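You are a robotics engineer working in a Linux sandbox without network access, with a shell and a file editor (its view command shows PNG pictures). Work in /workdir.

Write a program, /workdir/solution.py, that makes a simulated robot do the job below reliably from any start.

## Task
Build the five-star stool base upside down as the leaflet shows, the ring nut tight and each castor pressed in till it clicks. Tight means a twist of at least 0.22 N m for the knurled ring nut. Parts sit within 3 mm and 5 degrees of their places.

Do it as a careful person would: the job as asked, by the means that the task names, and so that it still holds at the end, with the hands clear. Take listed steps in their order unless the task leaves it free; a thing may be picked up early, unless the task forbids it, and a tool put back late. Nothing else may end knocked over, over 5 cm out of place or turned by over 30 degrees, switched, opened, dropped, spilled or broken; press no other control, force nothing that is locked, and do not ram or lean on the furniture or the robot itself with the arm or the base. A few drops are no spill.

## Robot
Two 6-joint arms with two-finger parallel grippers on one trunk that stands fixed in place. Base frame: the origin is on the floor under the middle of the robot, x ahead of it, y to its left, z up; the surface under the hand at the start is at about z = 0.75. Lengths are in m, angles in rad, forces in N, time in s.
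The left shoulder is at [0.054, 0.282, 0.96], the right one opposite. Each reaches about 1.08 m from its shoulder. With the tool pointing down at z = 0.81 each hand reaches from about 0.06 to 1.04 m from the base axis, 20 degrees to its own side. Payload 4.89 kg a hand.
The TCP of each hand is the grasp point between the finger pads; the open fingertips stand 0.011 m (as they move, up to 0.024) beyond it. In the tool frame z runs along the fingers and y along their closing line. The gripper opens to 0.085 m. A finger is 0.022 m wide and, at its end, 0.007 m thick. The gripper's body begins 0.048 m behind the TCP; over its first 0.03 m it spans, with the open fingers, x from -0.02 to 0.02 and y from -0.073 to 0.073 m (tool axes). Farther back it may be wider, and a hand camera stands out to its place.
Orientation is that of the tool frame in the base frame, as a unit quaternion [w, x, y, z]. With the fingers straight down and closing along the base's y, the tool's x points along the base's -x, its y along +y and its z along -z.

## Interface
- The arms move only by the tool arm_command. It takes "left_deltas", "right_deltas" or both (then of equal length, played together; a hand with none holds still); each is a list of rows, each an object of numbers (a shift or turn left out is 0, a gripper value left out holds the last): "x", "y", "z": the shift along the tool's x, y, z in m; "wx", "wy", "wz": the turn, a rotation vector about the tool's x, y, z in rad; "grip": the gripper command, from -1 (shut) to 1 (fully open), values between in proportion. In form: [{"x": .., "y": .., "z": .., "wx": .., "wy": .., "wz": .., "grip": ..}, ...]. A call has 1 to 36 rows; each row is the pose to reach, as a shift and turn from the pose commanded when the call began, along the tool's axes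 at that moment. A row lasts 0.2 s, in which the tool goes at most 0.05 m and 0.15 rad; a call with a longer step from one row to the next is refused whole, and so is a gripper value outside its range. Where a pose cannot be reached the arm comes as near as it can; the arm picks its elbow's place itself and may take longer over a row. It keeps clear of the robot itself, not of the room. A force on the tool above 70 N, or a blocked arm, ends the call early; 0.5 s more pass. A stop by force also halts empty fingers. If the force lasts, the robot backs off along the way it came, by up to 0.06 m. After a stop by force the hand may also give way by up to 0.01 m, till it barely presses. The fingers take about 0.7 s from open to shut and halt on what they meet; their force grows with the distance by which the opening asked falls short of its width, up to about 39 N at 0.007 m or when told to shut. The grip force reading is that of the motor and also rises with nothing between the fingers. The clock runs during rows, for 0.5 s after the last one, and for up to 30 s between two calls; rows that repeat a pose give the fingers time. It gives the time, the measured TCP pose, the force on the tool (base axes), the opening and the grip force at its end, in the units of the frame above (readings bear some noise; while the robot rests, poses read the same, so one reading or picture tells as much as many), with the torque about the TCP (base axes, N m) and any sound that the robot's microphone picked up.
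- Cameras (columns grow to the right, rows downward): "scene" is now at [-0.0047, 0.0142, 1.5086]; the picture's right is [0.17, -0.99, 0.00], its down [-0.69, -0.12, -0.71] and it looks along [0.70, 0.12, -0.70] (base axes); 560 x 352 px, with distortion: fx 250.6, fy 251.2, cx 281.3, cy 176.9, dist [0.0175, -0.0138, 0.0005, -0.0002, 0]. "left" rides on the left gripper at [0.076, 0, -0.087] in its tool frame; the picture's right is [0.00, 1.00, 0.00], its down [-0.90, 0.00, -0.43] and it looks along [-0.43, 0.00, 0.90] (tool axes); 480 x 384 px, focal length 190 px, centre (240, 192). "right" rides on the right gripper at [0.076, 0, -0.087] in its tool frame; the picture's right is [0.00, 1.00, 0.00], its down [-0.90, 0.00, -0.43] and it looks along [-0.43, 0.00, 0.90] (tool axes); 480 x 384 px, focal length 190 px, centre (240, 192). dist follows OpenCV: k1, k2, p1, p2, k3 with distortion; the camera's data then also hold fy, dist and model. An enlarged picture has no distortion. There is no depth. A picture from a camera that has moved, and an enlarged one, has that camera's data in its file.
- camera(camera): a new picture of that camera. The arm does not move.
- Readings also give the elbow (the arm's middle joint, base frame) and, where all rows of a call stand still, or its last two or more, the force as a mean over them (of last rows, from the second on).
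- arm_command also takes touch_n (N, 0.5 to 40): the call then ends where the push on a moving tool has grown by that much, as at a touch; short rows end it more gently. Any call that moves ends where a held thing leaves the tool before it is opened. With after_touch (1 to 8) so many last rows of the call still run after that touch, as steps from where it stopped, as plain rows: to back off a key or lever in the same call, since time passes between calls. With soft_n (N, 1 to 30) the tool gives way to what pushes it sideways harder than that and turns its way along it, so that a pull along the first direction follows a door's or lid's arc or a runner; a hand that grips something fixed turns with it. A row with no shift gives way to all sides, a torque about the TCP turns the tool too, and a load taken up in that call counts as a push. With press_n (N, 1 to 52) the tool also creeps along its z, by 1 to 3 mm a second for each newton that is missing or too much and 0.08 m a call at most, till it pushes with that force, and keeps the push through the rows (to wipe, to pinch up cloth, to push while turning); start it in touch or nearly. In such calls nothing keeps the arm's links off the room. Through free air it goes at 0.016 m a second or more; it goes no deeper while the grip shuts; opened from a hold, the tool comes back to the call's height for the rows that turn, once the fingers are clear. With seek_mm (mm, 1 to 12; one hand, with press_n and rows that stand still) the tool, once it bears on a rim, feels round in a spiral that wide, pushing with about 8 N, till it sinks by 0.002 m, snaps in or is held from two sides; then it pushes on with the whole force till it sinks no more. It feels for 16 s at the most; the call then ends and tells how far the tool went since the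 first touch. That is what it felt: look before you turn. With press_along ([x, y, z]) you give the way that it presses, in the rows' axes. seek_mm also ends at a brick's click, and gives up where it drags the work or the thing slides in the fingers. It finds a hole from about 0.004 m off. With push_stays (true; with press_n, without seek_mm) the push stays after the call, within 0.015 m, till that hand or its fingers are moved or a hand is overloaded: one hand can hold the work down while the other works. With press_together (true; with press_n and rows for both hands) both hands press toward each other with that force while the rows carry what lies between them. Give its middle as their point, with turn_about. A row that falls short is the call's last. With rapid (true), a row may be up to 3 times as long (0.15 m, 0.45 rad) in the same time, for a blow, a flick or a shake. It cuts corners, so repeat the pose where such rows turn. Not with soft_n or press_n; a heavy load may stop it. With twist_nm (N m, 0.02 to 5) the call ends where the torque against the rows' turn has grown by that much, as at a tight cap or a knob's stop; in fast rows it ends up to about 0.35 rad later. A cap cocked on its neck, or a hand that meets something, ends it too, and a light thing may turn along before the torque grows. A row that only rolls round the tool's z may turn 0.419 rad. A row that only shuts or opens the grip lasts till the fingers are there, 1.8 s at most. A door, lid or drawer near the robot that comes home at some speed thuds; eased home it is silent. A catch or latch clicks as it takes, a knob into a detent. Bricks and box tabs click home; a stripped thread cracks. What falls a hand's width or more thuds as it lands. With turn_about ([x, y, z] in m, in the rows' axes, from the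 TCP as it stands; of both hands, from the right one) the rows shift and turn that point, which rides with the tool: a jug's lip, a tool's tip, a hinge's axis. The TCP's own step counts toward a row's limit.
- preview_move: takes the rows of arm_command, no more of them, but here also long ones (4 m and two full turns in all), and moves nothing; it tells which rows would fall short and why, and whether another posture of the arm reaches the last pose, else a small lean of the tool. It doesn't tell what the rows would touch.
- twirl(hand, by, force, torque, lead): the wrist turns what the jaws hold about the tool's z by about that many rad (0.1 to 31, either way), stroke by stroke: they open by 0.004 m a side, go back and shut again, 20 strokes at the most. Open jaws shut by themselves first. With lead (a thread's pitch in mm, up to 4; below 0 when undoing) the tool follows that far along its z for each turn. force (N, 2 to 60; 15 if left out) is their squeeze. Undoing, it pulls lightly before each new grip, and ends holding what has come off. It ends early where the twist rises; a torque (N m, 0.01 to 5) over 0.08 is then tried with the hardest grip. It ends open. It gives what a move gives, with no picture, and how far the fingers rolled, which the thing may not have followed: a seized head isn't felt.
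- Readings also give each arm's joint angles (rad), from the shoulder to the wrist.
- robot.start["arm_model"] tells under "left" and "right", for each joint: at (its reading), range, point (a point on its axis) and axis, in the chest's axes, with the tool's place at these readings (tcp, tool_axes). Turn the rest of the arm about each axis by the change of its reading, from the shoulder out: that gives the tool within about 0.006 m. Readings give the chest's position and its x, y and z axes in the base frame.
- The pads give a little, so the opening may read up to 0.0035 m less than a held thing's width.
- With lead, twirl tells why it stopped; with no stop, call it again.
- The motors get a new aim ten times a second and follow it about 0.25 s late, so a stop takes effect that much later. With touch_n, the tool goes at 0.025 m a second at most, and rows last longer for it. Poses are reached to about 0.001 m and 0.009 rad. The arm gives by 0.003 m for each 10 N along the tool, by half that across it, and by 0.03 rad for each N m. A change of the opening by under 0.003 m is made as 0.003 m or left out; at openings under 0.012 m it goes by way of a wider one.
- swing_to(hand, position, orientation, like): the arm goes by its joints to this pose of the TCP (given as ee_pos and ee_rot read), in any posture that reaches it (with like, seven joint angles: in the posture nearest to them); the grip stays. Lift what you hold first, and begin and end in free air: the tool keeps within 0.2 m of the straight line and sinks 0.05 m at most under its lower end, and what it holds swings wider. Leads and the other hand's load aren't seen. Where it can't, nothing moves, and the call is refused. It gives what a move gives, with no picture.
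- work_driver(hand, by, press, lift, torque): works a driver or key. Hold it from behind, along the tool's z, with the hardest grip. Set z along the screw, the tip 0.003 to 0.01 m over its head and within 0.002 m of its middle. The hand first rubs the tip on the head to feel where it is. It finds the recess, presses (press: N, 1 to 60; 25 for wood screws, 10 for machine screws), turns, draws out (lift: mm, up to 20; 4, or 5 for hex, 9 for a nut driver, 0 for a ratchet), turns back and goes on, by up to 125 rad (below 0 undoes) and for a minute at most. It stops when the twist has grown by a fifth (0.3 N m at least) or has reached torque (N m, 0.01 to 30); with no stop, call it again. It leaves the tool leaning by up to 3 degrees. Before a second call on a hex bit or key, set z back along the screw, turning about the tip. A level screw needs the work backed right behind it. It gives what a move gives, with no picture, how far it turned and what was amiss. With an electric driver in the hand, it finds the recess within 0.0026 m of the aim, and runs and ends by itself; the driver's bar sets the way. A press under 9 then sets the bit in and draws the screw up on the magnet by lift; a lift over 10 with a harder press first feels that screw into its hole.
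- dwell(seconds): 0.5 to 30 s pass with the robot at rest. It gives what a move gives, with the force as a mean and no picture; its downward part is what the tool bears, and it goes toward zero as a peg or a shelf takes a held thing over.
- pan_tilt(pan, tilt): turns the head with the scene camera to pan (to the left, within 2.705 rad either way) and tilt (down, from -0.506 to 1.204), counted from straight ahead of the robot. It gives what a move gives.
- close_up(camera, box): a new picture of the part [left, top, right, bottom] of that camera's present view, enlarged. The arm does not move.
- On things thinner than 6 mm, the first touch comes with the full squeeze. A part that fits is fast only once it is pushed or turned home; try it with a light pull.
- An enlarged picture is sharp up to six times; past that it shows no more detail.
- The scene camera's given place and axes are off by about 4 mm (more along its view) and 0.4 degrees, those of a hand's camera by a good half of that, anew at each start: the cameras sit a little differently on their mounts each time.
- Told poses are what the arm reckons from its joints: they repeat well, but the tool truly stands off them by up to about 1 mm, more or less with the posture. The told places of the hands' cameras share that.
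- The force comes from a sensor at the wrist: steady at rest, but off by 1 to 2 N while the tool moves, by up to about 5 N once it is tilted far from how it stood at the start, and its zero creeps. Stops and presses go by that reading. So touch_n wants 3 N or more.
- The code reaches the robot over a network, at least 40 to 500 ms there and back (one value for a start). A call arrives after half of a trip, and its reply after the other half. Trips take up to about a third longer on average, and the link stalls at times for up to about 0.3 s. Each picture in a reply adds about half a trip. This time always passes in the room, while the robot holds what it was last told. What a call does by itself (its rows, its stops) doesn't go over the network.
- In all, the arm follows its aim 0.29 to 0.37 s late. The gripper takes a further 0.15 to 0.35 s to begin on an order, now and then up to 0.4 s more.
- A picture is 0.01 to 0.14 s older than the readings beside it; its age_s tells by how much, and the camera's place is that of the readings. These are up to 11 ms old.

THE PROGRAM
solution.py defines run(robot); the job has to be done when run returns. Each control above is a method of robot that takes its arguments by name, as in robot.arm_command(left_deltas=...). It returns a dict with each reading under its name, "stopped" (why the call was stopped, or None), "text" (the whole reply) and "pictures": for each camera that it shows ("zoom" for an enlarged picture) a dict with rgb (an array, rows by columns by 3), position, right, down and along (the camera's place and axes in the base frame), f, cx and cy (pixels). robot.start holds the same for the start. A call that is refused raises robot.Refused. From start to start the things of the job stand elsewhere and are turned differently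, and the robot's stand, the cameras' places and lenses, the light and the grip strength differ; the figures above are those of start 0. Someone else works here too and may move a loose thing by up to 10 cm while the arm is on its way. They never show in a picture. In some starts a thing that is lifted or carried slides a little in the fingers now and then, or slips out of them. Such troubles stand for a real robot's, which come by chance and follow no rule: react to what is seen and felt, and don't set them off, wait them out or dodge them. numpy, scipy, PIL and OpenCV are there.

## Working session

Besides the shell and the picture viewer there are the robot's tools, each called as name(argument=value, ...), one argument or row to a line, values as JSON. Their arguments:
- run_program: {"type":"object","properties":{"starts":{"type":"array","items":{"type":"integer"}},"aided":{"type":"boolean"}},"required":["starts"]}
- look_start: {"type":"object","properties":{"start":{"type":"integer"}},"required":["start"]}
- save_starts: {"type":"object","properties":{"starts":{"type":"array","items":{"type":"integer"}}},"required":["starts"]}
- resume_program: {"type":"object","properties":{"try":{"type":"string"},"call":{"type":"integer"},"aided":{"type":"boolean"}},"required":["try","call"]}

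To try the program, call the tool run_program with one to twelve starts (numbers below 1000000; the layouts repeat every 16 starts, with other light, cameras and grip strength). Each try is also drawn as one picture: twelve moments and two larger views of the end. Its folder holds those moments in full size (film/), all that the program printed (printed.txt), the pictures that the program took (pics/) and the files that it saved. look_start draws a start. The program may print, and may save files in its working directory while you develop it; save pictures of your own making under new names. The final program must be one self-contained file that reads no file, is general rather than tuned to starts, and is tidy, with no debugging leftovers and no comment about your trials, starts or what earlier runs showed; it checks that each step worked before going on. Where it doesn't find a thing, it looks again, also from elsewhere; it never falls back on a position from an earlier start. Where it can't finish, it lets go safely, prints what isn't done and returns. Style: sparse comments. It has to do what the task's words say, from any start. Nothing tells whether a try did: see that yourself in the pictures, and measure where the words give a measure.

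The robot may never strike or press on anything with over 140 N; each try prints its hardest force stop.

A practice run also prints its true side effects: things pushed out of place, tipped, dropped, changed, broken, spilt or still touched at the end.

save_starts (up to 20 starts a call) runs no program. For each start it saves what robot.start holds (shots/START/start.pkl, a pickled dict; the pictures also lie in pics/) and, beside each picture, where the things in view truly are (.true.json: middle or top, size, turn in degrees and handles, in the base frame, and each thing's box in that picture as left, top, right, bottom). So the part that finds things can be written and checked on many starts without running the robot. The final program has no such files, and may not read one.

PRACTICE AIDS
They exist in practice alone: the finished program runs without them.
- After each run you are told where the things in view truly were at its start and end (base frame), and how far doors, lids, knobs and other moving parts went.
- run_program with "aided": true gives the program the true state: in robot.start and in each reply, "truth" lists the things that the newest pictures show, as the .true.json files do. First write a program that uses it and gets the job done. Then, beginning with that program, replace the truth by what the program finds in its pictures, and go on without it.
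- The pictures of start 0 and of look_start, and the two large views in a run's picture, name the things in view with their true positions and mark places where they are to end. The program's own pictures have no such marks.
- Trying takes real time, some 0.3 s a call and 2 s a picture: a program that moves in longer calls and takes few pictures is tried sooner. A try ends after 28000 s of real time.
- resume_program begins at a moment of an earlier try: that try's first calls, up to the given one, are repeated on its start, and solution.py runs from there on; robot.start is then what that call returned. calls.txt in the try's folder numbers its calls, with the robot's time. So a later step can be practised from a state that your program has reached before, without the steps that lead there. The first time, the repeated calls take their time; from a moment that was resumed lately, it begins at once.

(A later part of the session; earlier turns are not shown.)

```bash
cd /workdir && cat src/40_bench.py
```

```text
# ---------------------------------------------------------------- what lies on the bench

Seat = namedtuple('Seat', 'parent place')


class Thing:
    def __init__(self, shape, pose):
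        self.shape, self.pose = shape, pose
        self.seat, self.home = None, False

    @property
    def middle(self):
        return apply(self.pose, self.shape.middle)

    @property
    def hull(self):
        return apply(self.pose, self.shape.hull)


class Bench:
    """The known things, and the search for those that are missing."""
    AREA = (480, 1160), (-600, 950)

    def __init__(self):
        self.things, self.mishaps = [], []

    def all(self, *shapes):
        return [thing for thing in self.things if thing.shape in shapes]

    def loose(self, *shapes):
        return [thing for thing in self.all(*shapes) if thing.seat is None]

    def seated(self, *shapes):
        return [thing for thing in self.all(*shapes) if thing.seat]

    def open_seats(self, shape):
        holder, places = SEATS[shape]
        return [Seat(parent, place) for parent in self.seated(holder) for place in places
                if not any(other.seat.parent is parent and other.seat.place is place for other in self.seated(shape))]

    def failures(self, thing):
        """The tool poses at which work on a thing at this place has failed."""
        return [tool for tool in self.mishaps if norm(tool[:3, 3] - thing.middle) < 22 + 0.2 * thing.shape.radius]

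    def insets(self, points):
        """How far the points are within the bench's front, right, back and left edges."""
        x, y, _ = np.moveaxis(points - self.all(CASTOR_BOARD)[0].middle, -1, 0)
        return x + 224, y + 393, 420 - x, 1000 - y

    def bare(self, view, known):
        """Where the view shows the bench's top, and none of the known things."""
        rows, columns = np.indices(view.rgb.shape[:2])
        inset = joined(*self.insets(view.ground(np.column_stack([columns.ravel(), rows.ravel()]), TABLE)))
        return (inset.reshape(rows.shape) > 14) & ~np.any([view.silhouette(thing.hull) for thing in known], axis=0)

    def floor(self, points):
        probes = points * (1, 1, 0) + Z * TABLE
        raised = [board.shape.distance(board.pose, probes) < 0 for board in self.all(LEG_BOARD, CASTOR_BOARD)]
        return TABLE + BOARD * np.any(raised, axis=0) + 0 * points[..., 2]

    def room(self, points, skip=(), radii=0.0):
        """The distance from each point to the nearest thing, reckoned up to 40 mm."""
        room = np.minimum(points[..., 2] - TABLE, 40 + radii)
        for thing in self.things:
            if thing not in skip:
                offsets = points - thing.middle
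                near = np.einsum('...i,...i', offsets, offsets) < (1.2 * thing.shape.radius + 40 + radii) ** 2
                if near.any():
                    room[near] = np.minimum(room[near], thing.shape.distance(thing.pose, points[near]))
        return room - radii

    def cells(self, shape, views, effort):
        """Patches of the bench where the colours allow the part, each with its best view."""
        grid = np.meshgrid(*(np.arange(*span, shape.grain) for span in self.AREA), 0.0)
        places = np.stack(grid, axis=-1).reshape(-1, 3)
        if shape is LEAFLET:
            places = places[self.insets(places)[0] > 420]
        places[:, 2] = self.floor(places) - shape.bottom(shape.rests[0] @ shift(-shape.middle))
        known = self.all(LEAFLET, *KIT) if effort < 2 else self.all(LEAFLET)
        choice = np.argmax([view.merit(places, shape) for view in views], axis=0)
        for k, view in enumerate(views):
            mine = places[(choice == k) & (view.inset(places) > 8)]
            if len(mine):
                bare = shape not in KIT or self.bare(view, known)
                mine = mine[(view.share(shape, mine, bare) > shape.cover * (0.7 if effort else 1))
                            & (view.share(shape, mine, bare, 5 * shape.radius) < 0.7)]
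            for other in self.all(LEAFLET if shape in KIT else LEG_BOARD):
                mine = mine[other.shape.distance(other.pose, mine) > 1.6 * shape.grain]
            labels = (mine[:, :2] // (16 * shape.grain)) @ (1000, 1)
            for label in np.unique(labels):
                yield view, mine[labels == label]

    def searches(self, shape, views, effort):
        """Views, each with (attitude, places) trials. More effort takes in tumbled and half hidden parts."""
        rests = shape.tumbles if effort else shape.rests
        heights = [-shape.bottom(rest @ shift(-shape.middle)) + (0, 4, 25)[effort] for rest in rests]
        for view, places in self.cells(shape, views, effort):
            pixels, floor = view.project(places), self.floor(places)[:, None]
            levels = [view.ground(pixels, floor + height) for height in heights]
            yield view, [(yaw @ rest, raised) for rest, raised in zip(rests, levels) for yaw in shape.yaws]
        for berth in self.berths(shape) if shape in KIT else ():
            poses = [berth @ yaw for yaw in shape.yaws] if shape is CASTOR else [berth]
            yield best_views(views, shape, berth)[0], [(attitude_of(pose), apply(pose, shape.middle) + disc(6, 2))
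                                                       for pose in poses]

    def berths(self, shape):
        """The poses in which a seat or a holder can keep the part."""
        holders = [board.pose @ shift(x, y, 12) for board in self.all(CASTOR_BOARD) for x, y, *_ in HOLDERS]
        return [seat.parent.pose @ seat.place for seat in self.open_seats(shape)] + holders * (shape is CASTOR)

    def rested(self, shape, pose, eye):
        """The pose slid along the line of sight to where the part bears on something."""
        steps = np.arange(-70, 50)[:, None] * unit(apply(pose, shape.middle) - eye)
        free = self.room(apply(pose, shape.hull) + steps[:, None]).min(axis=1) > -1
        return shift(min(steps[:-1][free[:-1] & ~free[1:]], key=norm, default=0 * Z)) @ pose

    def grounded(self, shape, pose, eye):
        """The pose slid along the line of sight down to the bench or board, if it seems to hover just over it."""
        points, ray = apply(pose, shape.edges[:, :3]), apply(pose, shape.middle) - eye
        height = (points[:, 2] - self.floor(points)).min()
        return shift(ray * height / -ray[2]) @ pose if 0 < height < 7 else pose

    def find(self, shape, count, views, effort=0):
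        """Adds parts of that shape from the views until there are so many."""
        missing = count - len(self.all(shape))
        if missing < 1:
            return True
        rough = [match for view, trials in self.searches(shape, views, effort)
                 for match in distinct(shape, propose(shape, view, trials, 0.5 * shape.grain), 2)]
        reaches = shape.grain * np.array([1.3, 1, 0.8, 0.6, 0.5, 0.4, 0.3, 0.2])
        fine = []
        for pose, *_ in sorted(rough, key=lambda match: -match.score)[:12 + 8 * missing]:
            seen = best_views(views, shape, pose)
            pose = self.rested(shape, pose, seen[0].eye) if effort else pose
            pose, score, _ = fit(shape, pose, seen, NEAR if shape in KIT else FLAT, reaches)
            thing = Thing(shape, pose)
            if score > (0.35 if shape in KIT else 0.55) and seen[0].share(shape, thing.middle[None]) > 0.6 * shape.cover:
                fine.append((score - 0.05 * len(self.failures(thing)), thing, seen[0]))
        looks = missing + 5
        for score, thing, view in sorted(fine, key=lambda entry: -entry[0]):
            if looks and len(self.all(shape)) < count and self.vacant(thing):
                looks -= 1
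                log('  cand', effort, shape.name, thing.middle.round(), round(tilt_of(thing.pose) / DEG), round(score, 2))  # DEV
                thing.pose, score, _ = self.refine(thing, view)
                if score > (0.6 if shape is SLEEVE or shape not in KIT else 0.7 - 0.04 * effort) and self.vacant(thing):
                    self.things.append(thing)
        return count - len(self.all(shape)) < missing and self.find(shape, count, views, effort)

    def refine(self, thing, view):
        """A closer match of a new find; that of a part is from an enlarged picture."""
        if thing.shape not in KIT:
            return best_of(fit(thing.shape, shift(step) @ thing.pose, [view], FLAT) for step in disc(9, 6))
        view = view.hand.look(around(thing.middle, thing.shape.radius + 20))
        match = self.match(thing, view, NEAR)
        # A sleeve is so plain that print or a bevel can pass for one.
        mirage = thing.shape is SLEEVE and match.weight < 45 and view.contrast(SLEEVE, match.pose) < 0.33
        return Match(match.pose) if mirage else match

    def match(self, thing, view, spread):
        view.screens[1:] = [(other.shape, other.pose) for other in self.all(*KIT) if other is not thing]
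        shape = thing.shape
        if thing is view.hand.load:
            match = pivoted(shape, thing.pose, view.hand.pose, [view])
        else:
            match = best_of(fit(shape, shift(step) @ thing.pose, [view], spread) for step in disc(5 * (spread is STEADY), 1.6))
            match = settle(shape, match, [view], spread)
            match = flattened(shape, match, [view]) if spread in (FREE, NEAR) else match
            if shape is SLEEVE and not thing.seat:
                match = match._replace(pose=self.grounded(shape, match.pose, view.eye))
        note(thing, view, match)  # DEV
        return match

    def vacant(self, thing):
        """Whether the part keeps out of all others."""
        return all(np.mean(other.shape.distance(other.pose, thing.hull) < -1) < 0.2
                   and (other.shape is not thing.shape or norm(other.middle - thing.middle) > min(0.8 * thing.shape.radius, 24))
                   for other in self.all(*KIT) if other is not thing)

    def follow_star(self, view):
        """Moves what is built so far to where the view shows it."""
        star, core = self.seated(*KIT), self.seated(PLATE) or self.seated(HUB)
        shape, middle = core[0].shape, core[0].middle
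        match = best_of(track(shape, [view], shape.yaws, middle + spot + disc(45, 3), FLAT, 2) for spot in disc(125, 60))
        if match.score < 0.5:
            return False

        def fitness(angle):
            move = shift(apply(match.pose, shape.middle)[:2] - middle[:2], 0) @ about(middle, Z * angle)
            return sum(rank(part.shape, view, attitude_of(move @ part.pose), apply(move, [part.middle]), 3)[0]
                       for part in star), move

        move = max(map(fitness, np.arange(-36, 36) * DEG), key=lambda entry: entry[0])[1]
        log('  star', match.score, apply(move, middle) - middle, rotvec(move)[2] / DEG)  # DEV
        for part in star:
            part.pose = move @ part.pose
        return True

    def displace(self, thing, pose):
        """Gives a thing a new pose; what sits in it goes along."""
        for other in self.seated(*KIT):
            if other.seat.parent is thing:
                self.displace(other, pose @ inv(thing.pose) @ other.pose)
        thing.pose = pose
```

```bash
cd /workdir && cat src/20_shapes.py src/30_vision.py; cat dev/t10.py; cat dev/ed.py
```

```text
# ---------------------------------------------------------------- part models

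def slab(v, low, high):
    return np.abs(v - (low + high) / 2) - (high - low) / 2


def common(*distances):
    return reduce(np.maximum, distances)


def joined(*distances):
    return reduce(np.minimum, distances)


def radial(x, y):
    return np.sqrt(x * x + y * y)


def ring(radius, z, x=0, y=0, arc=(0, 360), spacing=2.0):
    count = max(int((arc[1] - arc[0]) * DEG * radius / spacing), 20)
    a = np.linspace(*arc, count, endpoint=False) * DEG
    return np.column_stack([x + radius * np.cos(a), y + radius * np.sin(a), z + 0 * a,
                            -np.sin(a), np.cos(a), 0 * a])


def line(*corners, spacing=2.0):
    rows = []
    for p, q in zip(np.array(corners, float), np.array(corners[1:], float)):
        count = max(int(norm(q - p) / spacing), 2)
        part = (np.arange(count)[:, None] + 0.7) / (count + 0.4)
        rows.append(np.hstack([p + part * (q - p), np.tile(unit(q - p), (count, 1))]))
    return np.vstack(rows)


def placed(pose, edges):
    edges = np.vstack(edges)
    return np.hstack([apply(pose, edges[:, :3]), edges[:, 3:] @ pose[:3, :3].T])


def mirrored(*edges):
    return [*edges, placed(np.diag([1.0, -1, 1, 1]), edges)]


class Shape:
    """A rigid part: a distance function, sharp edges (point, tangent) or, seen from low down, a profile, and the
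    blunt edges and round flanks that show in outline only. It lies on the flat in one of its rests, against
    other things in one of its tumbles, and may be let go in one of its landings, each at a cost. Twins are turns
    after which it looks much the same, ups are the axes that may stand plumb. Its stroke is how far it goes into
    its seat; the fingers may leave it proud by so much."""
    RAY = np.cumsum(np.geomspace(0.8, 5, 48)).astype(np.float32)
    blunt = flanks = profile = twins = ()
    round, ups = False, (Z,)
    rests = yaws = (np.eye(4),)
    landings = [(np.eye(4), 0)]
    tumbles = [spin @ turn(Y * tilt * DEG) for tilt in range(0, 181, 20)
               for spin in spins(360 / (1 + int(17 * np.sin(tilt * DEG))))]
    grain, cover, stroke, proud = 3.0, 0.25, 0.0, 3.0

    def __init__(self):
        self.edges = np.vstack(self.edges)
        self.middle = np.array(self.middle, float)
        self.radius = norm(self.edges[:, :3] - self.middle, axis=1).max()
        _, first = np.unique(self.edges[:, :3] // 7, axis=0, return_index=True)
        self.hull = self.edges[first, :3]
        self.sketches = {}

    def hides(self, points, eye):
        points = points.astype(np.float32)
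        ray = unit(eye.astype(np.float32) - points)
        steps = self.RAY[self.RAY < 1.5 * self.radius]
        x, y, z = (points[:, k, None] + ray[:, k, None] * steps for k in range(3))
        return (self.solid(x, y, z) < -0.2).any(axis=1)

    def outline(self, eye):
        """The edges that show from a point given in the part's own frame."""
        edges = [*self.profile] if self.profile and unit(eye - self.middle)[2] < 0.4 else [self.edges]
        for edge in self.blunt:
            edges.append(edge[self.solid(*(edge[:, :3] + 1.5 * unit(edge[:, :3] - eye)).T) > -0.15])
        for pose, radius, low, high in self.flanks:
            x, y, _ = apply(inv(pose), eye)
            half = np.arccos(min(radius / (np.hypot(x, y) + 1e-9), 1))
            for side in (-half, half):
                foot = radius * level(np.arctan2(y, x) + side)
                edge = placed(pose, [line(foot + Z * low, foot + Z * high, spacing=1.2)])
                edges.append(edge[self.solid(*edge[:, :3].T) < 0.5])
        edges = np.vstack(edges)
        edges = edges[np.abs((unit(eye - edges[:, :3]) * edges[:, 3:]).sum(axis=1)) < 0.96]
        return edges[~self.hides(edges[:, :3], eye)]

    def sketch(self, eye):
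        """A thinned outline, shared between nearby viewpoints."""
        offset = eye - self.middle
        key = (*np.round(unit(offset) * 6).astype(int), round(2 * np.log(norm(offset))))
        if key not in self.sketches:
            edges = self.outline(eye)
            edges = edges if len(edges) > 20 else self.edges
            self.sketches[key] = edges[np.linspace(0, len(edges) - 1, 110).astype(int)]
        return self.sketches[key]

    def distance(self, pose, points):
        local = (points - pose[:3, 3]) @ pose[:3, :3]
        return self.solid(local[..., 0], local[..., 1], local[..., 2])

    def bottom(self, pose):
        return apply(pose, self.edges[:, :3])[:, 2].min()


class Hub(Shape):
    name, colours, middle, yaws = 'hub', ('dark',), (0, 0, 36), spins(6, 72)
    edges = [placed(spin, mirrored(
        line((27.24, 0, 36), (27.24, 11.4, 36), (39.1, 11.4, 36), (39.1, 6.5, 36),
             (52.36, 6.5, 36), (52.36, 30.3, 36), (48.69, 35.37, 36)),
        line((52.36, 0, 1.6), (52.36, 30.3, 1.6), (48.69, 35.37, 1.6), spacing=3),
        line((52.36, 6.5, 6), (52.36, 6.5, 35), spacing=4))) for spin in spins(72)]
    edges += [ring(18.67, 65.8)]

    @staticmethod
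    def solid(x, y, z):
        r = radial(x, y)
        a = np.abs((np.arctan2(y, x) + 36 * DEG) % (72 * DEG) - 36 * DEG)
        u, v = r * np.cos(a), r * np.sin(a)
        body = common(u - 52.36, r * np.cos(a - 36 * DEG) - 60.18, slab(z, 0, 36))
        slot = common(4 - z, 27.24 - u, joined(v - 6.5, common(u - 39.1, v - 11.4)))
        return joined(common(body, -slot), common(r - 22.4, r + z - 86, slab(z, 0, 65.8)))


class Leg(Shape):
    """Its frame is the hub's when it sits in the first slot."""
    name, colours, middle, yaws = 'leg', ('dark', 'light'), (118, 0, 28), spins(4)
    flanks = [(shift(193, 0, 0), 15.25, 4, 32)]
    tumbles = ([turn(X * roll * DEG) for roll in (0, -25, 25, -90, 90, 180)]
               + [turn(Y * pitch * DEG) for pitch in (-16, -8, 8, 16)])
    landings = [(turn(X * roll * DEG), abs(roll) / 12) for roll in (0, 31, -31, 128, -128)]
    grain, stroke, ups = 4.0, 33.5, (Z, Y, -Y, -Z)

    def __init__(self):
        def rim(x, inset=0.0, drop=0.0):
            return x, self.half_width(x) - inset, self.height(x) - drop

        half = [line((27.7, 0, 36), (27.7, 10.95, 36), (38.7, 10.95, 36), (38.7, 6.05, 36),
                     (53.2, 6.05, 36), rim(53.2), spacing=1.2),
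                line(rim(53.2, drop=1), rim(177, drop=1), spacing=4),
                line((27.7, 10.95, 9), (27.7, 10.95, 36), spacing=3),
                line((53.2, 14.6, 33), (53.2, 14.6, 0), (177, 9.5, 0), spacing=8)]
        for near in 59.56 + 28.69 * np.arange(4):
            a, b = rim(near, 2.67), rim(near + 24.54, 2.67)
            half.append(line((a[0], 0, a[2]), a, b, (b[0], 0, b[2]), spacing=2.5))
        self.edges = mirrored(*half) + [ring(15.35, 33.8, 193, spacing=1.2), ring(8.0, 33.3, 193)]
        self.profile = [ring(15.3, z, 193, spacing=1.5) for z in (1.2, 33.8)] + mirrored(
            *half[:2],
            line((27.7, 10.95, 36), (27.7, 10.95, 6), (38.7, 10.95, 6), (38.7, 10.95, 36), spacing=1.5),
            line((53.2, 0, 0), (53.2, 14.6, 1), (53.2, 14.6, 33), spacing=1.5),
            line((53.2, 14.6, 1), (181, 9.3, 1), spacing=3))
        super().__init__()

    @staticmethod
    def half_width(x):
        return 14.64 - 0.04167 * (x - 53)

    @staticmethod
    def height(x):
        return 35.9 - 0.0913 * (x - 53)

    def solid(self, x, y, z):
        v = np.abs(y)
        tee = joined(common(slab(x, 27.7, 38.7), v - 10.95), common(slab(x, 30, 56), v - 6.05))
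        beam = common(slab(x, 53.2, 181), v - self.half_width(x), z - self.height(x) + 1, -z)
        boss = common(slab(radial(x - 193, y), 8.3, 15.25), slab(z, 0, 33.8))
        return joined(common(tee, slab(z, 5, 36)), beam, boss)


class Plate(Shape):
    name, colours, middle, round = 'retaining plate', ('light', 'wood'), (0, 0, 10), True
    stroke = 30.0
    edges = [ring(48.45, 4.2), ring(48.45, 0, spacing=6), ring(27.7, 16), ring(22.86, 16),
             ring(22.86, 1.4)]

    @staticmethod
    def solid(x, y, z):
        r = radial(x, y)
        return joined(common(slab(r, 22.86, 48.45), slab(z, 0, 4.2)),
                      common(slab(r, 22.86, 27.7), slab(z, 0, 16)))


class Nut(Shape):
    name, colours, middle, round = 'ring nut', ('red',), (0, 0, 8), True
    stroke, proud = 14.0, 10.5
    edges = [ring(28.17, 15.4), ring(22.6, 15.4), ring(22.6, 1.5), ring(28.17, 0.5, spacing=4)]

    @staticmethod
    def solid(x, y, z):
        return common(slab(radial(x, y), 22.6, 28.17), slab(z, 0, 15.4))


class Sleeve(Shape):
    name, colours, middle, round = 'sleeve', ('light',), (0, 0, 15), True
    rests = [np.eye(4)] + [spin @ turn(Y * 80 * DEG) for spin in spins(15)] + [turn(Y * np.pi)]
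    landings = [*zip(rests, (0, 5))]
    edges = [ring(11.5, 23.5, spacing=1.2), ring(11.5, 20, spacing=1.5), ring(5.7, 22.6, spacing=1.2),
             ring(7.7, 0.6, spacing=0.8), ring(5.7, 0.3, spacing=1.2)]
    flanks = [(np.eye(4), 8.0, 2.5, 20)]
    grain, stroke, proud = 2.0, 20.0, 10.5

    @staticmethod
    def solid(x, y, z):
        r = radial(x, y)
        outer = joined(common(r - 8, r - z - 7.1, slab(z, 0, 23)), common(r - 11.5, slab(z, 20, 23.5)))
        return common(outer, 5.7 + np.maximum(z - 22.6, 0) - r)


class Castor(Shape):
    """Its origin is the stem's tip; the stem runs along z and the wheels trail along x."""
    name, colours, middle, yaws = 'castor', ('dark',), (16, 0, 58.1), spins(12)
    stroke, proud, ups = 19.1, 8.0, (Y, -Y, Z)
    AXLE = frame(Z, -X, -Y, middle)
    rests = [turn(X * 90 * DEG), turn(X * -90 * DEG), turn(Y * 108 * DEG), turn(Y * -73 * DEG)]
    landings = [*zip(rests, (0, 0.7, 1.4, 2.1))]
    tumbles = [*map(inv, Shape.tumbles)]
    twins = [turn(Y * a * DEG) @ flip for a in range(0, 360, 4) for flip in spins(180)]
    edges = mirrored(placed(AXLE, [
        ring(15.86, 24.5, spacing=3), ring(20.86, 24.5), ring(23.4, 6.86), ring(29.3, 21.1, arc=(98, 256)),
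        line((-4, 29, 0), (-4, 29, 21), spacing=1.5), line((-7.1, -28.4, 0), (-7.1, -28.4, 21), spacing=1.5),
        line((-3.6, 26, 0), (-3.6, 26, 21)), line((-6.4, -25.4, 0), (-6.4, -25.4, 21))]))
    edges += [ring(4.2, 0), ring(9, 19.1), ring(9, 21.6)]
    blunt = mirrored(placed(AXLE, [ring(23.44, 24.5), ring(24.88, 23.05), ring(24.88, 8.3)]))
    blunt += [ring(5.4, 1.2, spacing=0.8)]
    flanks = [(AXLE, 24.9, 9, 22), (AXLE, 24.9, -22, -9), (AXLE, 29.3, -21, 21),
              (np.eye(4), 5.45, 2, 18), (np.eye(4), 9.15, 22, 32)]

    @staticmethod
    def solid(x, y, z):
        r, q, v = radial(x - 16, z - 58.1), radial(x, y), np.abs(y)
        wheels = common(r - 24.88, slab(v, 6.86, 24.5), (r + np.abs(v - 15.68) - 32.25) * 0.7)
        hood = common(slab(r, 26.2, 29.3), v - 21.1, z + 0.054 * x - 53.4)
        stem = joined(common(q - 5.4, q - z - 4.2, slab(z, 0, 30)), common(q - 9, slab(z, 19.1, 42)))
        return joined(wheels, hood, stem, common(r - 20, v - 7))


class Board(Shape):
    """A plywood board with round posts, each given as x, y, radius and height."""
    colours, middle, grain = ('wood',), (0, 0, BOARD), 6.0
    yaws = [turn(Z * a * DEG) for a in range(-40, 41, 2)]

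    def __init__(self, name, length, posts):
        self.name, self.half, self.posts = name, (length / 2, 107.3), posts
        a, b = self.half
        self.edges = mirrored(line((a, 0, BOARD), (a, b, BOARD), (-a, b, BOARD), (-a, 0, BOARD), spacing=5))
        self.edges += [ring(radius, height, x, y)[::2] for x, y, radius, height in posts if radius > 10]
        super().__init__()

    def solid(self, x, y, z):
        posts = [common(radial(x - a, y - b) - radius, z - height) for a, b, radius, height in self.posts]
        return joined(common(np.abs(x) - self.half[0], np.abs(y) - self.half[1], z - BOARD), *posts)

    def bottom(self, pose):
        return pose[2, 3]


class Leaflet(Shape):
    name, colours, middle, yaws = 'leaflet', ('light',), (10, 0, 17), Board.yaws
    grain, cover = 8.0, -1.0
    edges = mirrored(line((0, 0, 0), (0, 212, 0), (60, 212, 104), spacing=6))

    @staticmethod
    def solid(x, y, z):
        return common(slab(x, 0, 191), np.abs(y) - 212, z - 262, 0.5 * z - 0.866 * x)


HUB, LEG, PLATE, NUT, SLEEVE, CASTOR, LEAFLET = Hub(), Leg(), Plate(), Nut(), Sleeve(), Castor(), Leaflet()
KIT = {HUB: 1, LEG: 5, PLATE: 1, NUT: 1, SLEEVE: 5, CASTOR: 5}
SEATS = {
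    HUB: (None, []),
    LEG: (HUB, spins(72)),
    PLATE: (HUB, [shift(Z * 36)]),
    NUT: (PLATE, [shift(Z * 16)]),
    SLEEVE: (LEG, [shift(193, 0, 13.8)]),
    CASTOR: (SLEEVE, [shift(Z * 4.4)]),
}
HOLDERS = [(-149.5 + 70 * k, 20 if k % 2 else -51.5, 11.5, 27.0) for k in range(5)]
LEG_BOARD = Board('leg board', 410, [(151, 41, 11.5, 19.0)])
CASTOR_BOARD = Board('castor board', 369, HOLDERS + [(-149 + 67.5 * k, 76.5, 5, 17.0) for k in range(5)])



# ---------------------------------------------------------------- vision

Match = namedtuple('Match', 'pose score weight', defaults=(None, 0.0, 0.0))
CHROMA = {'green': (-0.17, -0.11), 'wood': (0.1, -0.25), 'grey': (0.0, 0.0), 'red': (0.6, -0.08),
          'orange': (0.38, -0.45), 'blue': (-0.18, 0.28)}
FREE = (20, 20, 20, 0.3, 0.3, 0.3)
NEAR = (20, 20, 2.5, 0.3, 0.3, 0.3)
LEVEL = (20, 20, 2.5, 0.0002, 0.0002, 0.3)
FLAT = (20, 20, 0.3, 0.0002, 0.0002, 0.3)
STEADY = (0.6, 0.6, 0.3, 0.0002, 0.0002, 0.3)
BINS = 12


class View:
    """One picture of a hand's camera."""

    def __init__(self, picture, hand):
        self.rgb, self.f, self.hand = np.asarray(picture['rgb'], np.float32), picture['f'], hand
        self.centre = np.array([picture['cx'], picture['cy']]) - 0.5
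        self.size = np.array(self.rgb.shape[1::-1])
        self.told = camera_pose(picture)
        self.screens = []
        self.maps = {}

    @property
    def pose(self):
        return self.told @ self.hand.mount

    @property
    def eye(self):
        return self.pose[:3, 3]

    def project(self, points):
        pose = self.pose
        local = (points - pose[:3, 3]) @ pose[:3, :3]
        return local[..., :2] / np.maximum(local[..., 2:], 1) * self.f + self.centre

    def ground(self, pixels, height):
        rays = np.column_stack([(pixels - self.centre) / self.f, np.ones(len(pixels))]) @ self.pose[:3, :3].T
        return self.eye + rays * (height - self.eye[2]) / np.minimum(rays[:, 2:], -0.01)

    def inset(self, points):
        pixels = self.project(points)
        return np.minimum(pixels, self.size - 1 - pixels).min(axis=-1)

    def scale(self, points):
        return self.f / np.maximum((points - self.eye) @ self.pose[:3, 2], 1)

    def merit(self, points, shape):
        """How well a part at these places shows: large, and not cut off."""
        whole = self.inset(points) / self.scale(points) / min(0.85 * shape.radius, 80)
        return self.f / norm(points - self.eye, axis=-1) ** 2 * np.clip(whole, 0, 1) ** 4

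    def screened(self, points):
        """Which points lie behind the fingers or another known thing."""
        hidden = np.zeros(len(points), bool)
        rays = unit(self.eye - points)
< truncated lines 342-349 >
...10 - 0.5, 0.7)).any(axis=1)
        return hidden

    @cached_property
    def gradient(self):
        soft = cv2.GaussianBlur(np.sqrt(self.rgb + 4) * 16, (0, 0), 0.8)
        return cv2.Sobel(soft, -1, 1, 0) / 8, cv2.Sobel(soft, -1, 0, 1) / 8

    @cached_property
    def noise(self):
        return max(2.5, 3.2 * np.percentile(norm(np.dstack(self.gradient), axis=2), 25))

    @cached_property
    def tones(self):
        soft = np.log(cv2.GaussianBlur(self.rgb, (0, 0), 1.0) + 6)
        return soft[..., 1], soft[..., ::2] - soft[..., 1:2]

    def cast(self):
        """The camera's colour cast, from the green of the bench."""
        chroma = self.tones[1].reshape(-1, 2)
        greenness = np.minimum(-chroma[:, 0], -chroma[:, 1])
        return np.median(chroma[greenness > np.percentile(greenness, 82)], axis=0) - CHROMA['green']

    @cached_property
    def colours(self):
        light, chroma = self.tones
        kind = norm(chroma[..., None, :] - self.hand.cast - np.float32([*CHROMA.values()]), axis=3).argmin(axis=2)
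        masks = {name: kind == k for k, name in enumerate(CHROMA)}
        bench = kind < 2
        light = light - np.median((light - 0.15 * kind)[bench] if bench.any() else light)
        masks['dark'], masks['light'] = masks['grey'] & (light < 0.05), masks['grey'] & (light > -0.1)
        return masks

    def silhouette(self, points):
        hull = cv2.convexHull(np.int32(self.project(points)))
        return cv2.fillConvexPoly(np.zeros(self.rgb.shape[:2], np.uint8), hull, 1) > 0

    def tinted(self, shape):
        return np.any([self.colours[colour] for colour in shape.colours], axis=0)

    def share(self, shape, points, within=True, width=None):
        """How much of a patch round each point has the part's colours."""
        side = int((width or min(2 * shape.radius, 56)) * self.scale(points.mean(axis=0))) | 1
        u, v = np.clip(np.rint(self.project(points)), 0, self.size - 1).astype(int).T
        return cv2.blur(np.float32(self.tinted(shape) & within), (min(side, 999),) * 2)[v, u]

    def contrast(self, shape, pose):
        """How much more of its colours the part shows than its surroundings do."""
        inside = self.silhouette(apply(pose, shape.edges[:, :3]))
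        outside = self.silhouette(around(apply(pose, shape.middle), shape.radius + 6)) & ~inside
        inner, outer = (self.tinted(shape)[part].sum() / (part.sum() + 1) for part in (inside, outside))
        return inner - outer

    def nearness(self, blur):
        """For each edge direction, how near each pixel is to such an edge; -1 beyond the picture."""
        blur = 1.4 ** round(np.log(max(blur, 1)) / np.log(1.4))
        if blur not in self.maps:
            gx, gy = self.gradient
            strongest = (gx * gx + gy * gy).argmax(axis=2)[..., None]
            gx, gy = (np.take_along_axis(g, strongest, 2)[..., 0] for g in (gx, gy))
            found = cv2.Canny(np.int16(gx * 50), np.int16(gy * 50), 30 * self.noise, 50 * self.noise,
                              L2gradient=True) > 0
            angle = np.arctan2(gy, gx) / np.pi * BINS
            maps = []
            for k in range(BINS):
                alike = found & (np.abs((angle - k + BINS / 2) % BINS - BINS / 2) < 1.3)
                near = np.exp(-0.5 * (cv2.distanceTransform(np.uint8(~alike), cv2.DIST_L2, 3).clip(0, 99) / blur) ** 2)
                maps.append(np.pad(np.int8(near * 100), 1, constant_values=-1))
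            self.maps[blur] = np.array(maps)
        return self.maps[blur]

    def edges_near(self, pixels, normals, reach):
        """The offset along each normal to the likeliest edge, and whether there is one."""
        steps = np.linspace(-reach, reach, 2 * int(min(4 * reach, 24)) + 1)
        probes = (pixels[:, None] + normals[:, None] * steps[:, None]).astype(np.float32)
        gx, gy = (cv2.remap(g, probes, None, cv2.INTER_CUBIC) for g in self.gradient)
        nx, ny = normals.T[..., None, None]
        across, along = norm(gx * nx + gy * ny, axis=2), norm(gy * nx - gx * ny, axis=2)
        peak = (across > self.noise) & (along < 0.5 * across)
        peak[:, 1:-1] &= (across[:, 1:-1] >= across[:, :-2]) & (across[:, 1:-1] > across[:, 2:])
        peak[:, [0, -1]] = False
        merit = peak * np.sqrt(across) * np.exp(-(steps / reach) ** 2)
        return steps[merit.argmax(axis=1)], peak.any(axis=1)

    def visible(self, shape, pose):
        edges = shape.outline(apply(inv(pose), self.eye))
        edges = edges[self.inset(apply(pose, edges[:, :3])) > 3]
        return edges[~self.screened(apply(pose, edges[:, :3]))]

    def trace(self, pose, edges):
        points = apply(pose, edges[:, :3])
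        pixels = self.project(points)
        tangents = unit(self.project(points + 0.1 * edges[:, 3:] @ pose[:3, :3].T) - pixels)
        return points, pixels, tangents[:, ::-1] * (-1, 1)


def camera_pose(picture):
    axes = np.column_stack([picture[k] for k in ('right', 'down', 'along')])
    return frame(*Rotation.from_matrix(axes).as_matrix().T, np.array(picture['position']) * 1000)


def best_views(views, shape, pose):
    """The view that shows the part best, and that camera's more enlarged ones that show its middle."""
    middle = apply(pose, shape.middle)
    best = max(views, key=lambda view: view.merit(middle, shape))
    return [best] + [view for view in views if view.hand is best.hand and view.f > 1.5 * best.f and view.inset(middle) > 0]


def support(shape, pose, views):
    """The score is the share of the outline that the pictures confirm; the weight also grows with its length."""
    hits, length = [np.zeros(3)], 0
    for view in views:
        edges = view.visible(shape, pose)
        if len(edges):
            points, pixels, normals = view.trace(pose, edges)
            scale = view.scale(points.mean(axis=0))
            offsets, found = view.edges_near(pixels, normals, max(1.3, 0.55 * scale))
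            spots = (pixels + normals * offsets[:, None])[found] / scale
            length += (1 / np.maximum(1 - cdist(spots, spots), 0).sum(axis=1)).sum()
            hits.append(found)
    score = np.hstack(hits).mean()
    return Match(pose, score, length * score ** 1.3)


def misfit(view, pose, edges, pivot, reach):
    """Edge errors in pixels, and their slopes by a move of the part and by one of the camera."""
    points, pixels, normals = view.trace(pose, edges)
    reach = max(reach * view.scale(pivot), 1.8)
    offsets, found = view.edges_near(pixels, normals, reach)
    axes = view.pose[:3, :3]
    local = (points - view.eye) @ axes
    slope = np.column_stack([normals, -(normals * local[:, :2]).sum(axis=1) / local[:, 2]]) * view.f / local[:, 2:]
    by_part = np.hstack([slope @ axes.T, np.cross(points - pivot, slope @ axes.T)])
    by_camera = -np.hstack([slope, np.cross(local, slope)])
    return np.column_stack([offsets, 0 * offsets + 0.22 * reach, by_part, by_camera])[found]


def solve(rows, spread, drift):
    """A robust least-squares step, held to a prior of that spread from which it has drifted so far."""
    offsets, widths, slopes = rows[:, 0], rows[:, 1], rows[:, 2:2 + len(spread)]
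    stiffness = (1.5 / np.array(spread)) ** 2
    step = np.zeros(len(spread))
    for power in (0.5, 1, 1, 1, 2, 2):
        weights = (1 + ((offsets - slopes @ step) / widths) ** 2) ** -power
        step = np.linalg.solve(slopes.T @ (slopes * weights[:, None]) + np.diag(stiffness),
                               slopes.T @ (weights * offsets) - stiffness * drift)
    return step


def fit(shape, pose, views, spread=FREE, reaches=(3, 2.5, 2, 1.5, 1, 1, 0.6, 0.5)):
    drift = np.zeros(6)
    for k, reach in enumerate(reaches):
        if k % 3 == 0:
            seen = [(view, view.visible(shape, pose)) for view in views]
        pivot = apply(pose, shape.middle)
        rows = [misfit(view, pose, edges, pivot, reach) for view, edges in seen if len(edges)]
        if not rows:
            return Match(pose)
        step = solve(np.vstack(rows), spread, drift)
        drift += step
        pose = shift(step[:3]) @ about(pivot, step[3:]) @ pose
    return support(shape, pose, views)


def fit_mount(shape, poses, views):
    """Corrects the mount of the camera, so that the poses of one part in these views agree."""
    hand, pose = views[0].hand, poses[0]
    for reach, tolerance in (0.6, 100), (1, 1), (0.6, 1), (0.5, 1):
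        pivot, rows = apply(pose, shape.middle), []
        for own, view in zip(poses, views):
            rows.append(misfit(view, own, view.visible(shape, own), pivot, reach))
            rows[-1][:, 0] += rows[-1][:, 2:8] @ np.r_[apply(own, shape.middle) - pivot, rotvec(own @ inv(pose))]
            rows[-1][:, 1] *= tolerance
        drift = np.r_[np.zeros(6), hand.mount[:3, 3], rotvec(hand.mount)]
        step = solve(np.vstack(rows), FREE + (2.5, 2.5, 5, 0.005, 0.005, 0.005), drift)
        pose = shift(step[:3]) @ about(pivot, step[3:6]) @ pose
        poses = [pose] * len(views)
        hand.mount = hand.mount @ shift(step[6:9]) @ turn(step[9:])
    return support(shape, pose, views)


def rank(shape, view, attitude, places, blur):
    """How well the outline matches with the part's middle at each of these nearby places."""
    centre = places.mean(axis=0)
    pose = shift(centre) @ attitude @ shift(-shape.middle)
    edges = shape.sketch(apply(inv(pose), view.eye))
    points, _, normals = view.trace(pose, edges)
    maps = view.nearness(blur * view.scale(centre))
    bins = np.rint(np.arctan2(normals[:, 1], normals[:, 0]) / np.pi * BINS).astype(np.int32) % BINS
    axes = view.pose[:3, :3]
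    body, moves = np.float32((points - view.eye) @ axes), np.float32((places - centre) @ axes)
    zoom = np.float32(view.f) / (moves[:, 2:] + body[:, 2])
    u, v = (((moves[:, k, None] + body[:, k]) * zoom + np.float32(view.centre[k] + 1.5))
            .clip(0, int(view.size[k]) + 1).astype(np.int32) for k in (0, 1))
    values = maps.take((bins * maps.shape[1] + v) * maps.shape[2] + u)
    return values.sum(axis=1) / np.maximum((values >= 0).sum(axis=1), 0.8 * len(edges)) / 100


def propose(shape, view, trials, blur):
    """Rough matches, best first, from (attitude, places) trials."""
    rough = []
    for attitude, places in trials:
        scores = rank(shape, view, attitude, places, blur)
        rough.append(Match(shift(places[scores.argmax()]) @ attitude @ shift(-shape.middle), scores.max()))
    return sorted(rough, key=lambda match: -match.score)


def apart(shape, a, b):
    """How far two poses of a part differ, in mm at its ends."""
    ends = shape.middle + shape.radius * np.array([Z, -Z] if shape.round else [X, -X, Y, Z])
    return norm(apply(a, ends) - apply(b, ends), axis=1).max()


def distinct(shape, matches, count):
    kept = []
    for match in matches:
        if all(apart(shape, match.pose, other.pose) > 0.15 * shape.radius + 2 for other in kept):
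            kept.append(match)
            if len(kept) == count:
                break
    return kept


def best_of(matches):
    return max(matches, key=lambda match: match.weight, default=Match())


def track(shape, views, attitudes, places, spread=FREE, tries=3):
    """The best match among these attitudes and places of the part's middle, refined."""
    rough = propose(shape, views[0], [(attitude, places) for attitude in attitudes], 0.45 * shape.grain)
    return best_of(fit(shape, match.pose, views, spread) for match in distinct(shape, rough, tries))


def settle(shape, match, views, spread=FREE):
    """Improves a match by trying tilts, turns and shifts round it, as far as the spread allows."""
    free = spread[3] > 0.1
    yaws = (0,) if shape.round else (0, -5 / shape.radius, 5 / shape.radius)
    tilts = leans(7, 16) if free else leans()
    for _ in range(3):
        middle = apply(match.pose, shape.middle)
        attitudes = [lean @ turn(Z * yaw) @ attitude_of(match.pose) for lean in tilts for yaw in yaws]
        depths = (0, -5, 5) if spread is FREE else (0,)
        places = np.vstack([middle + disc(10, 0.6 * shape.grain) + unit(middle - views[0].eye) * d for d in depths])
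        twins = shape.twins if middle[2] < TABLE + 50 else ()
        twin = track(shape, views, [attitude_of(match.pose) @ twin for twin in twins], middle[None], spread, 4)
        before, match = match, best_of([match, track(shape, views, attitudes, places, spread, 4)])
        if twin.weight > 1.08 * match.weight:
            match = twin
        if match.weight <= 1.05 * before.weight:
            break
    return match


def pivoted(shape, pose, tool, views):
    """The best match of a held part, which may have slid and turned between the pads, or a castor on its axle."""
    hinges = [(apply(tool, Z * 12), tool[:3, 1])]
    if shape is CASTOR and abs(pose[:3, 1] @ tool[:3, 1]) < 0.9:
        hinges.append((apply(pose, shape.middle), pose[:3, 1]))
    turned = [about(point, axis * angle * DEG) @ pose for point, axis in hinges for angle in range(-33, 34, 6)]
    steady = fit(shape, pose, views)
    match = best_of([steady] + [fit(shape, start, views) for start in turned])
    if match.score < 0.8:
        places = apply(shift(apply(pose, shape.middle)) @ attitude_of(views[0].pose), disc(14, 0.6 * shape.grain))
        slid = track(shape, views, map(attitude_of, turned), places, tries=4)
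        match = settle(shape, best_of([match, slid]), views)
    doubt = 0.05 + 0.3 * norm(bend(match.pose[:3, 2], steady.pose[:3, 2]))
    return steady if steady.weight > (1 - doubt) * match.weight else match


def flattened(shape, match, views):
    """The match made level, where the pictures bear that out as well."""
    up = max((match.pose[:3, :3] @ up for up in shape.ups), key=lambda v: v[2])
    middle, attitude = apply(match.pose, shape.middle), turn(bend(up, Z)) @ attitude_of(match.pose)
    flat = track(shape, views, [attitude], middle + disc(5, 1), LEVEL)
    return flat if flat.weight > 0.9 * match.weight else match


from cp import *
ims=[]
for r,ks in ('028_start20',(22,23,26,24,41)),:
    for k in ks:
        R=records(r)[k];job=job_at(r,100);v=view_of(r,R);sh=SH[R['shape']];t=time.time()
        mid=apply(R['before'],sh.middle)
        m=track(sh,[v],[y@q for q in sh.tumbles for y in sh.yaws],mid+disc(5*sh.grain,0.8*sh.grain),NEAR,8)
        print(k,m.score,m.weight,support(sh,R['pose'],[v])[1:],time.time()-t)
        im=overlay(v,[(sh,m.pose)],text=f"{k} {m.score:.2f}")
        b=job.bench.bare(v,job.bench.all(LEAFLET)); im[~b,0]=200
        ims.append(im)
sheet(ims,'/workdir/pics/a.png',3,1)
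def sub(f,*pairs):
    f='/workdir/src/'+f
    import glob; f=glob.glob(f+'*')[0]
    s=open(f).read()
    for a,b in zip(pairs[::2],pairs[1::2]):
        if isinstance(a,tuple):
            assert s.count(a[0])==1,(f,a,s.count(a[0]))
            i=s.index(a[0]);j=s.index(a[1],i) if a[1] else len(s);s=s[:i]+b+s[j:];continue
        assert s.count(a)==1,(f,a,s.count(a))
        s=s.replace(a,b)
    open(f,'w').write(s)
```

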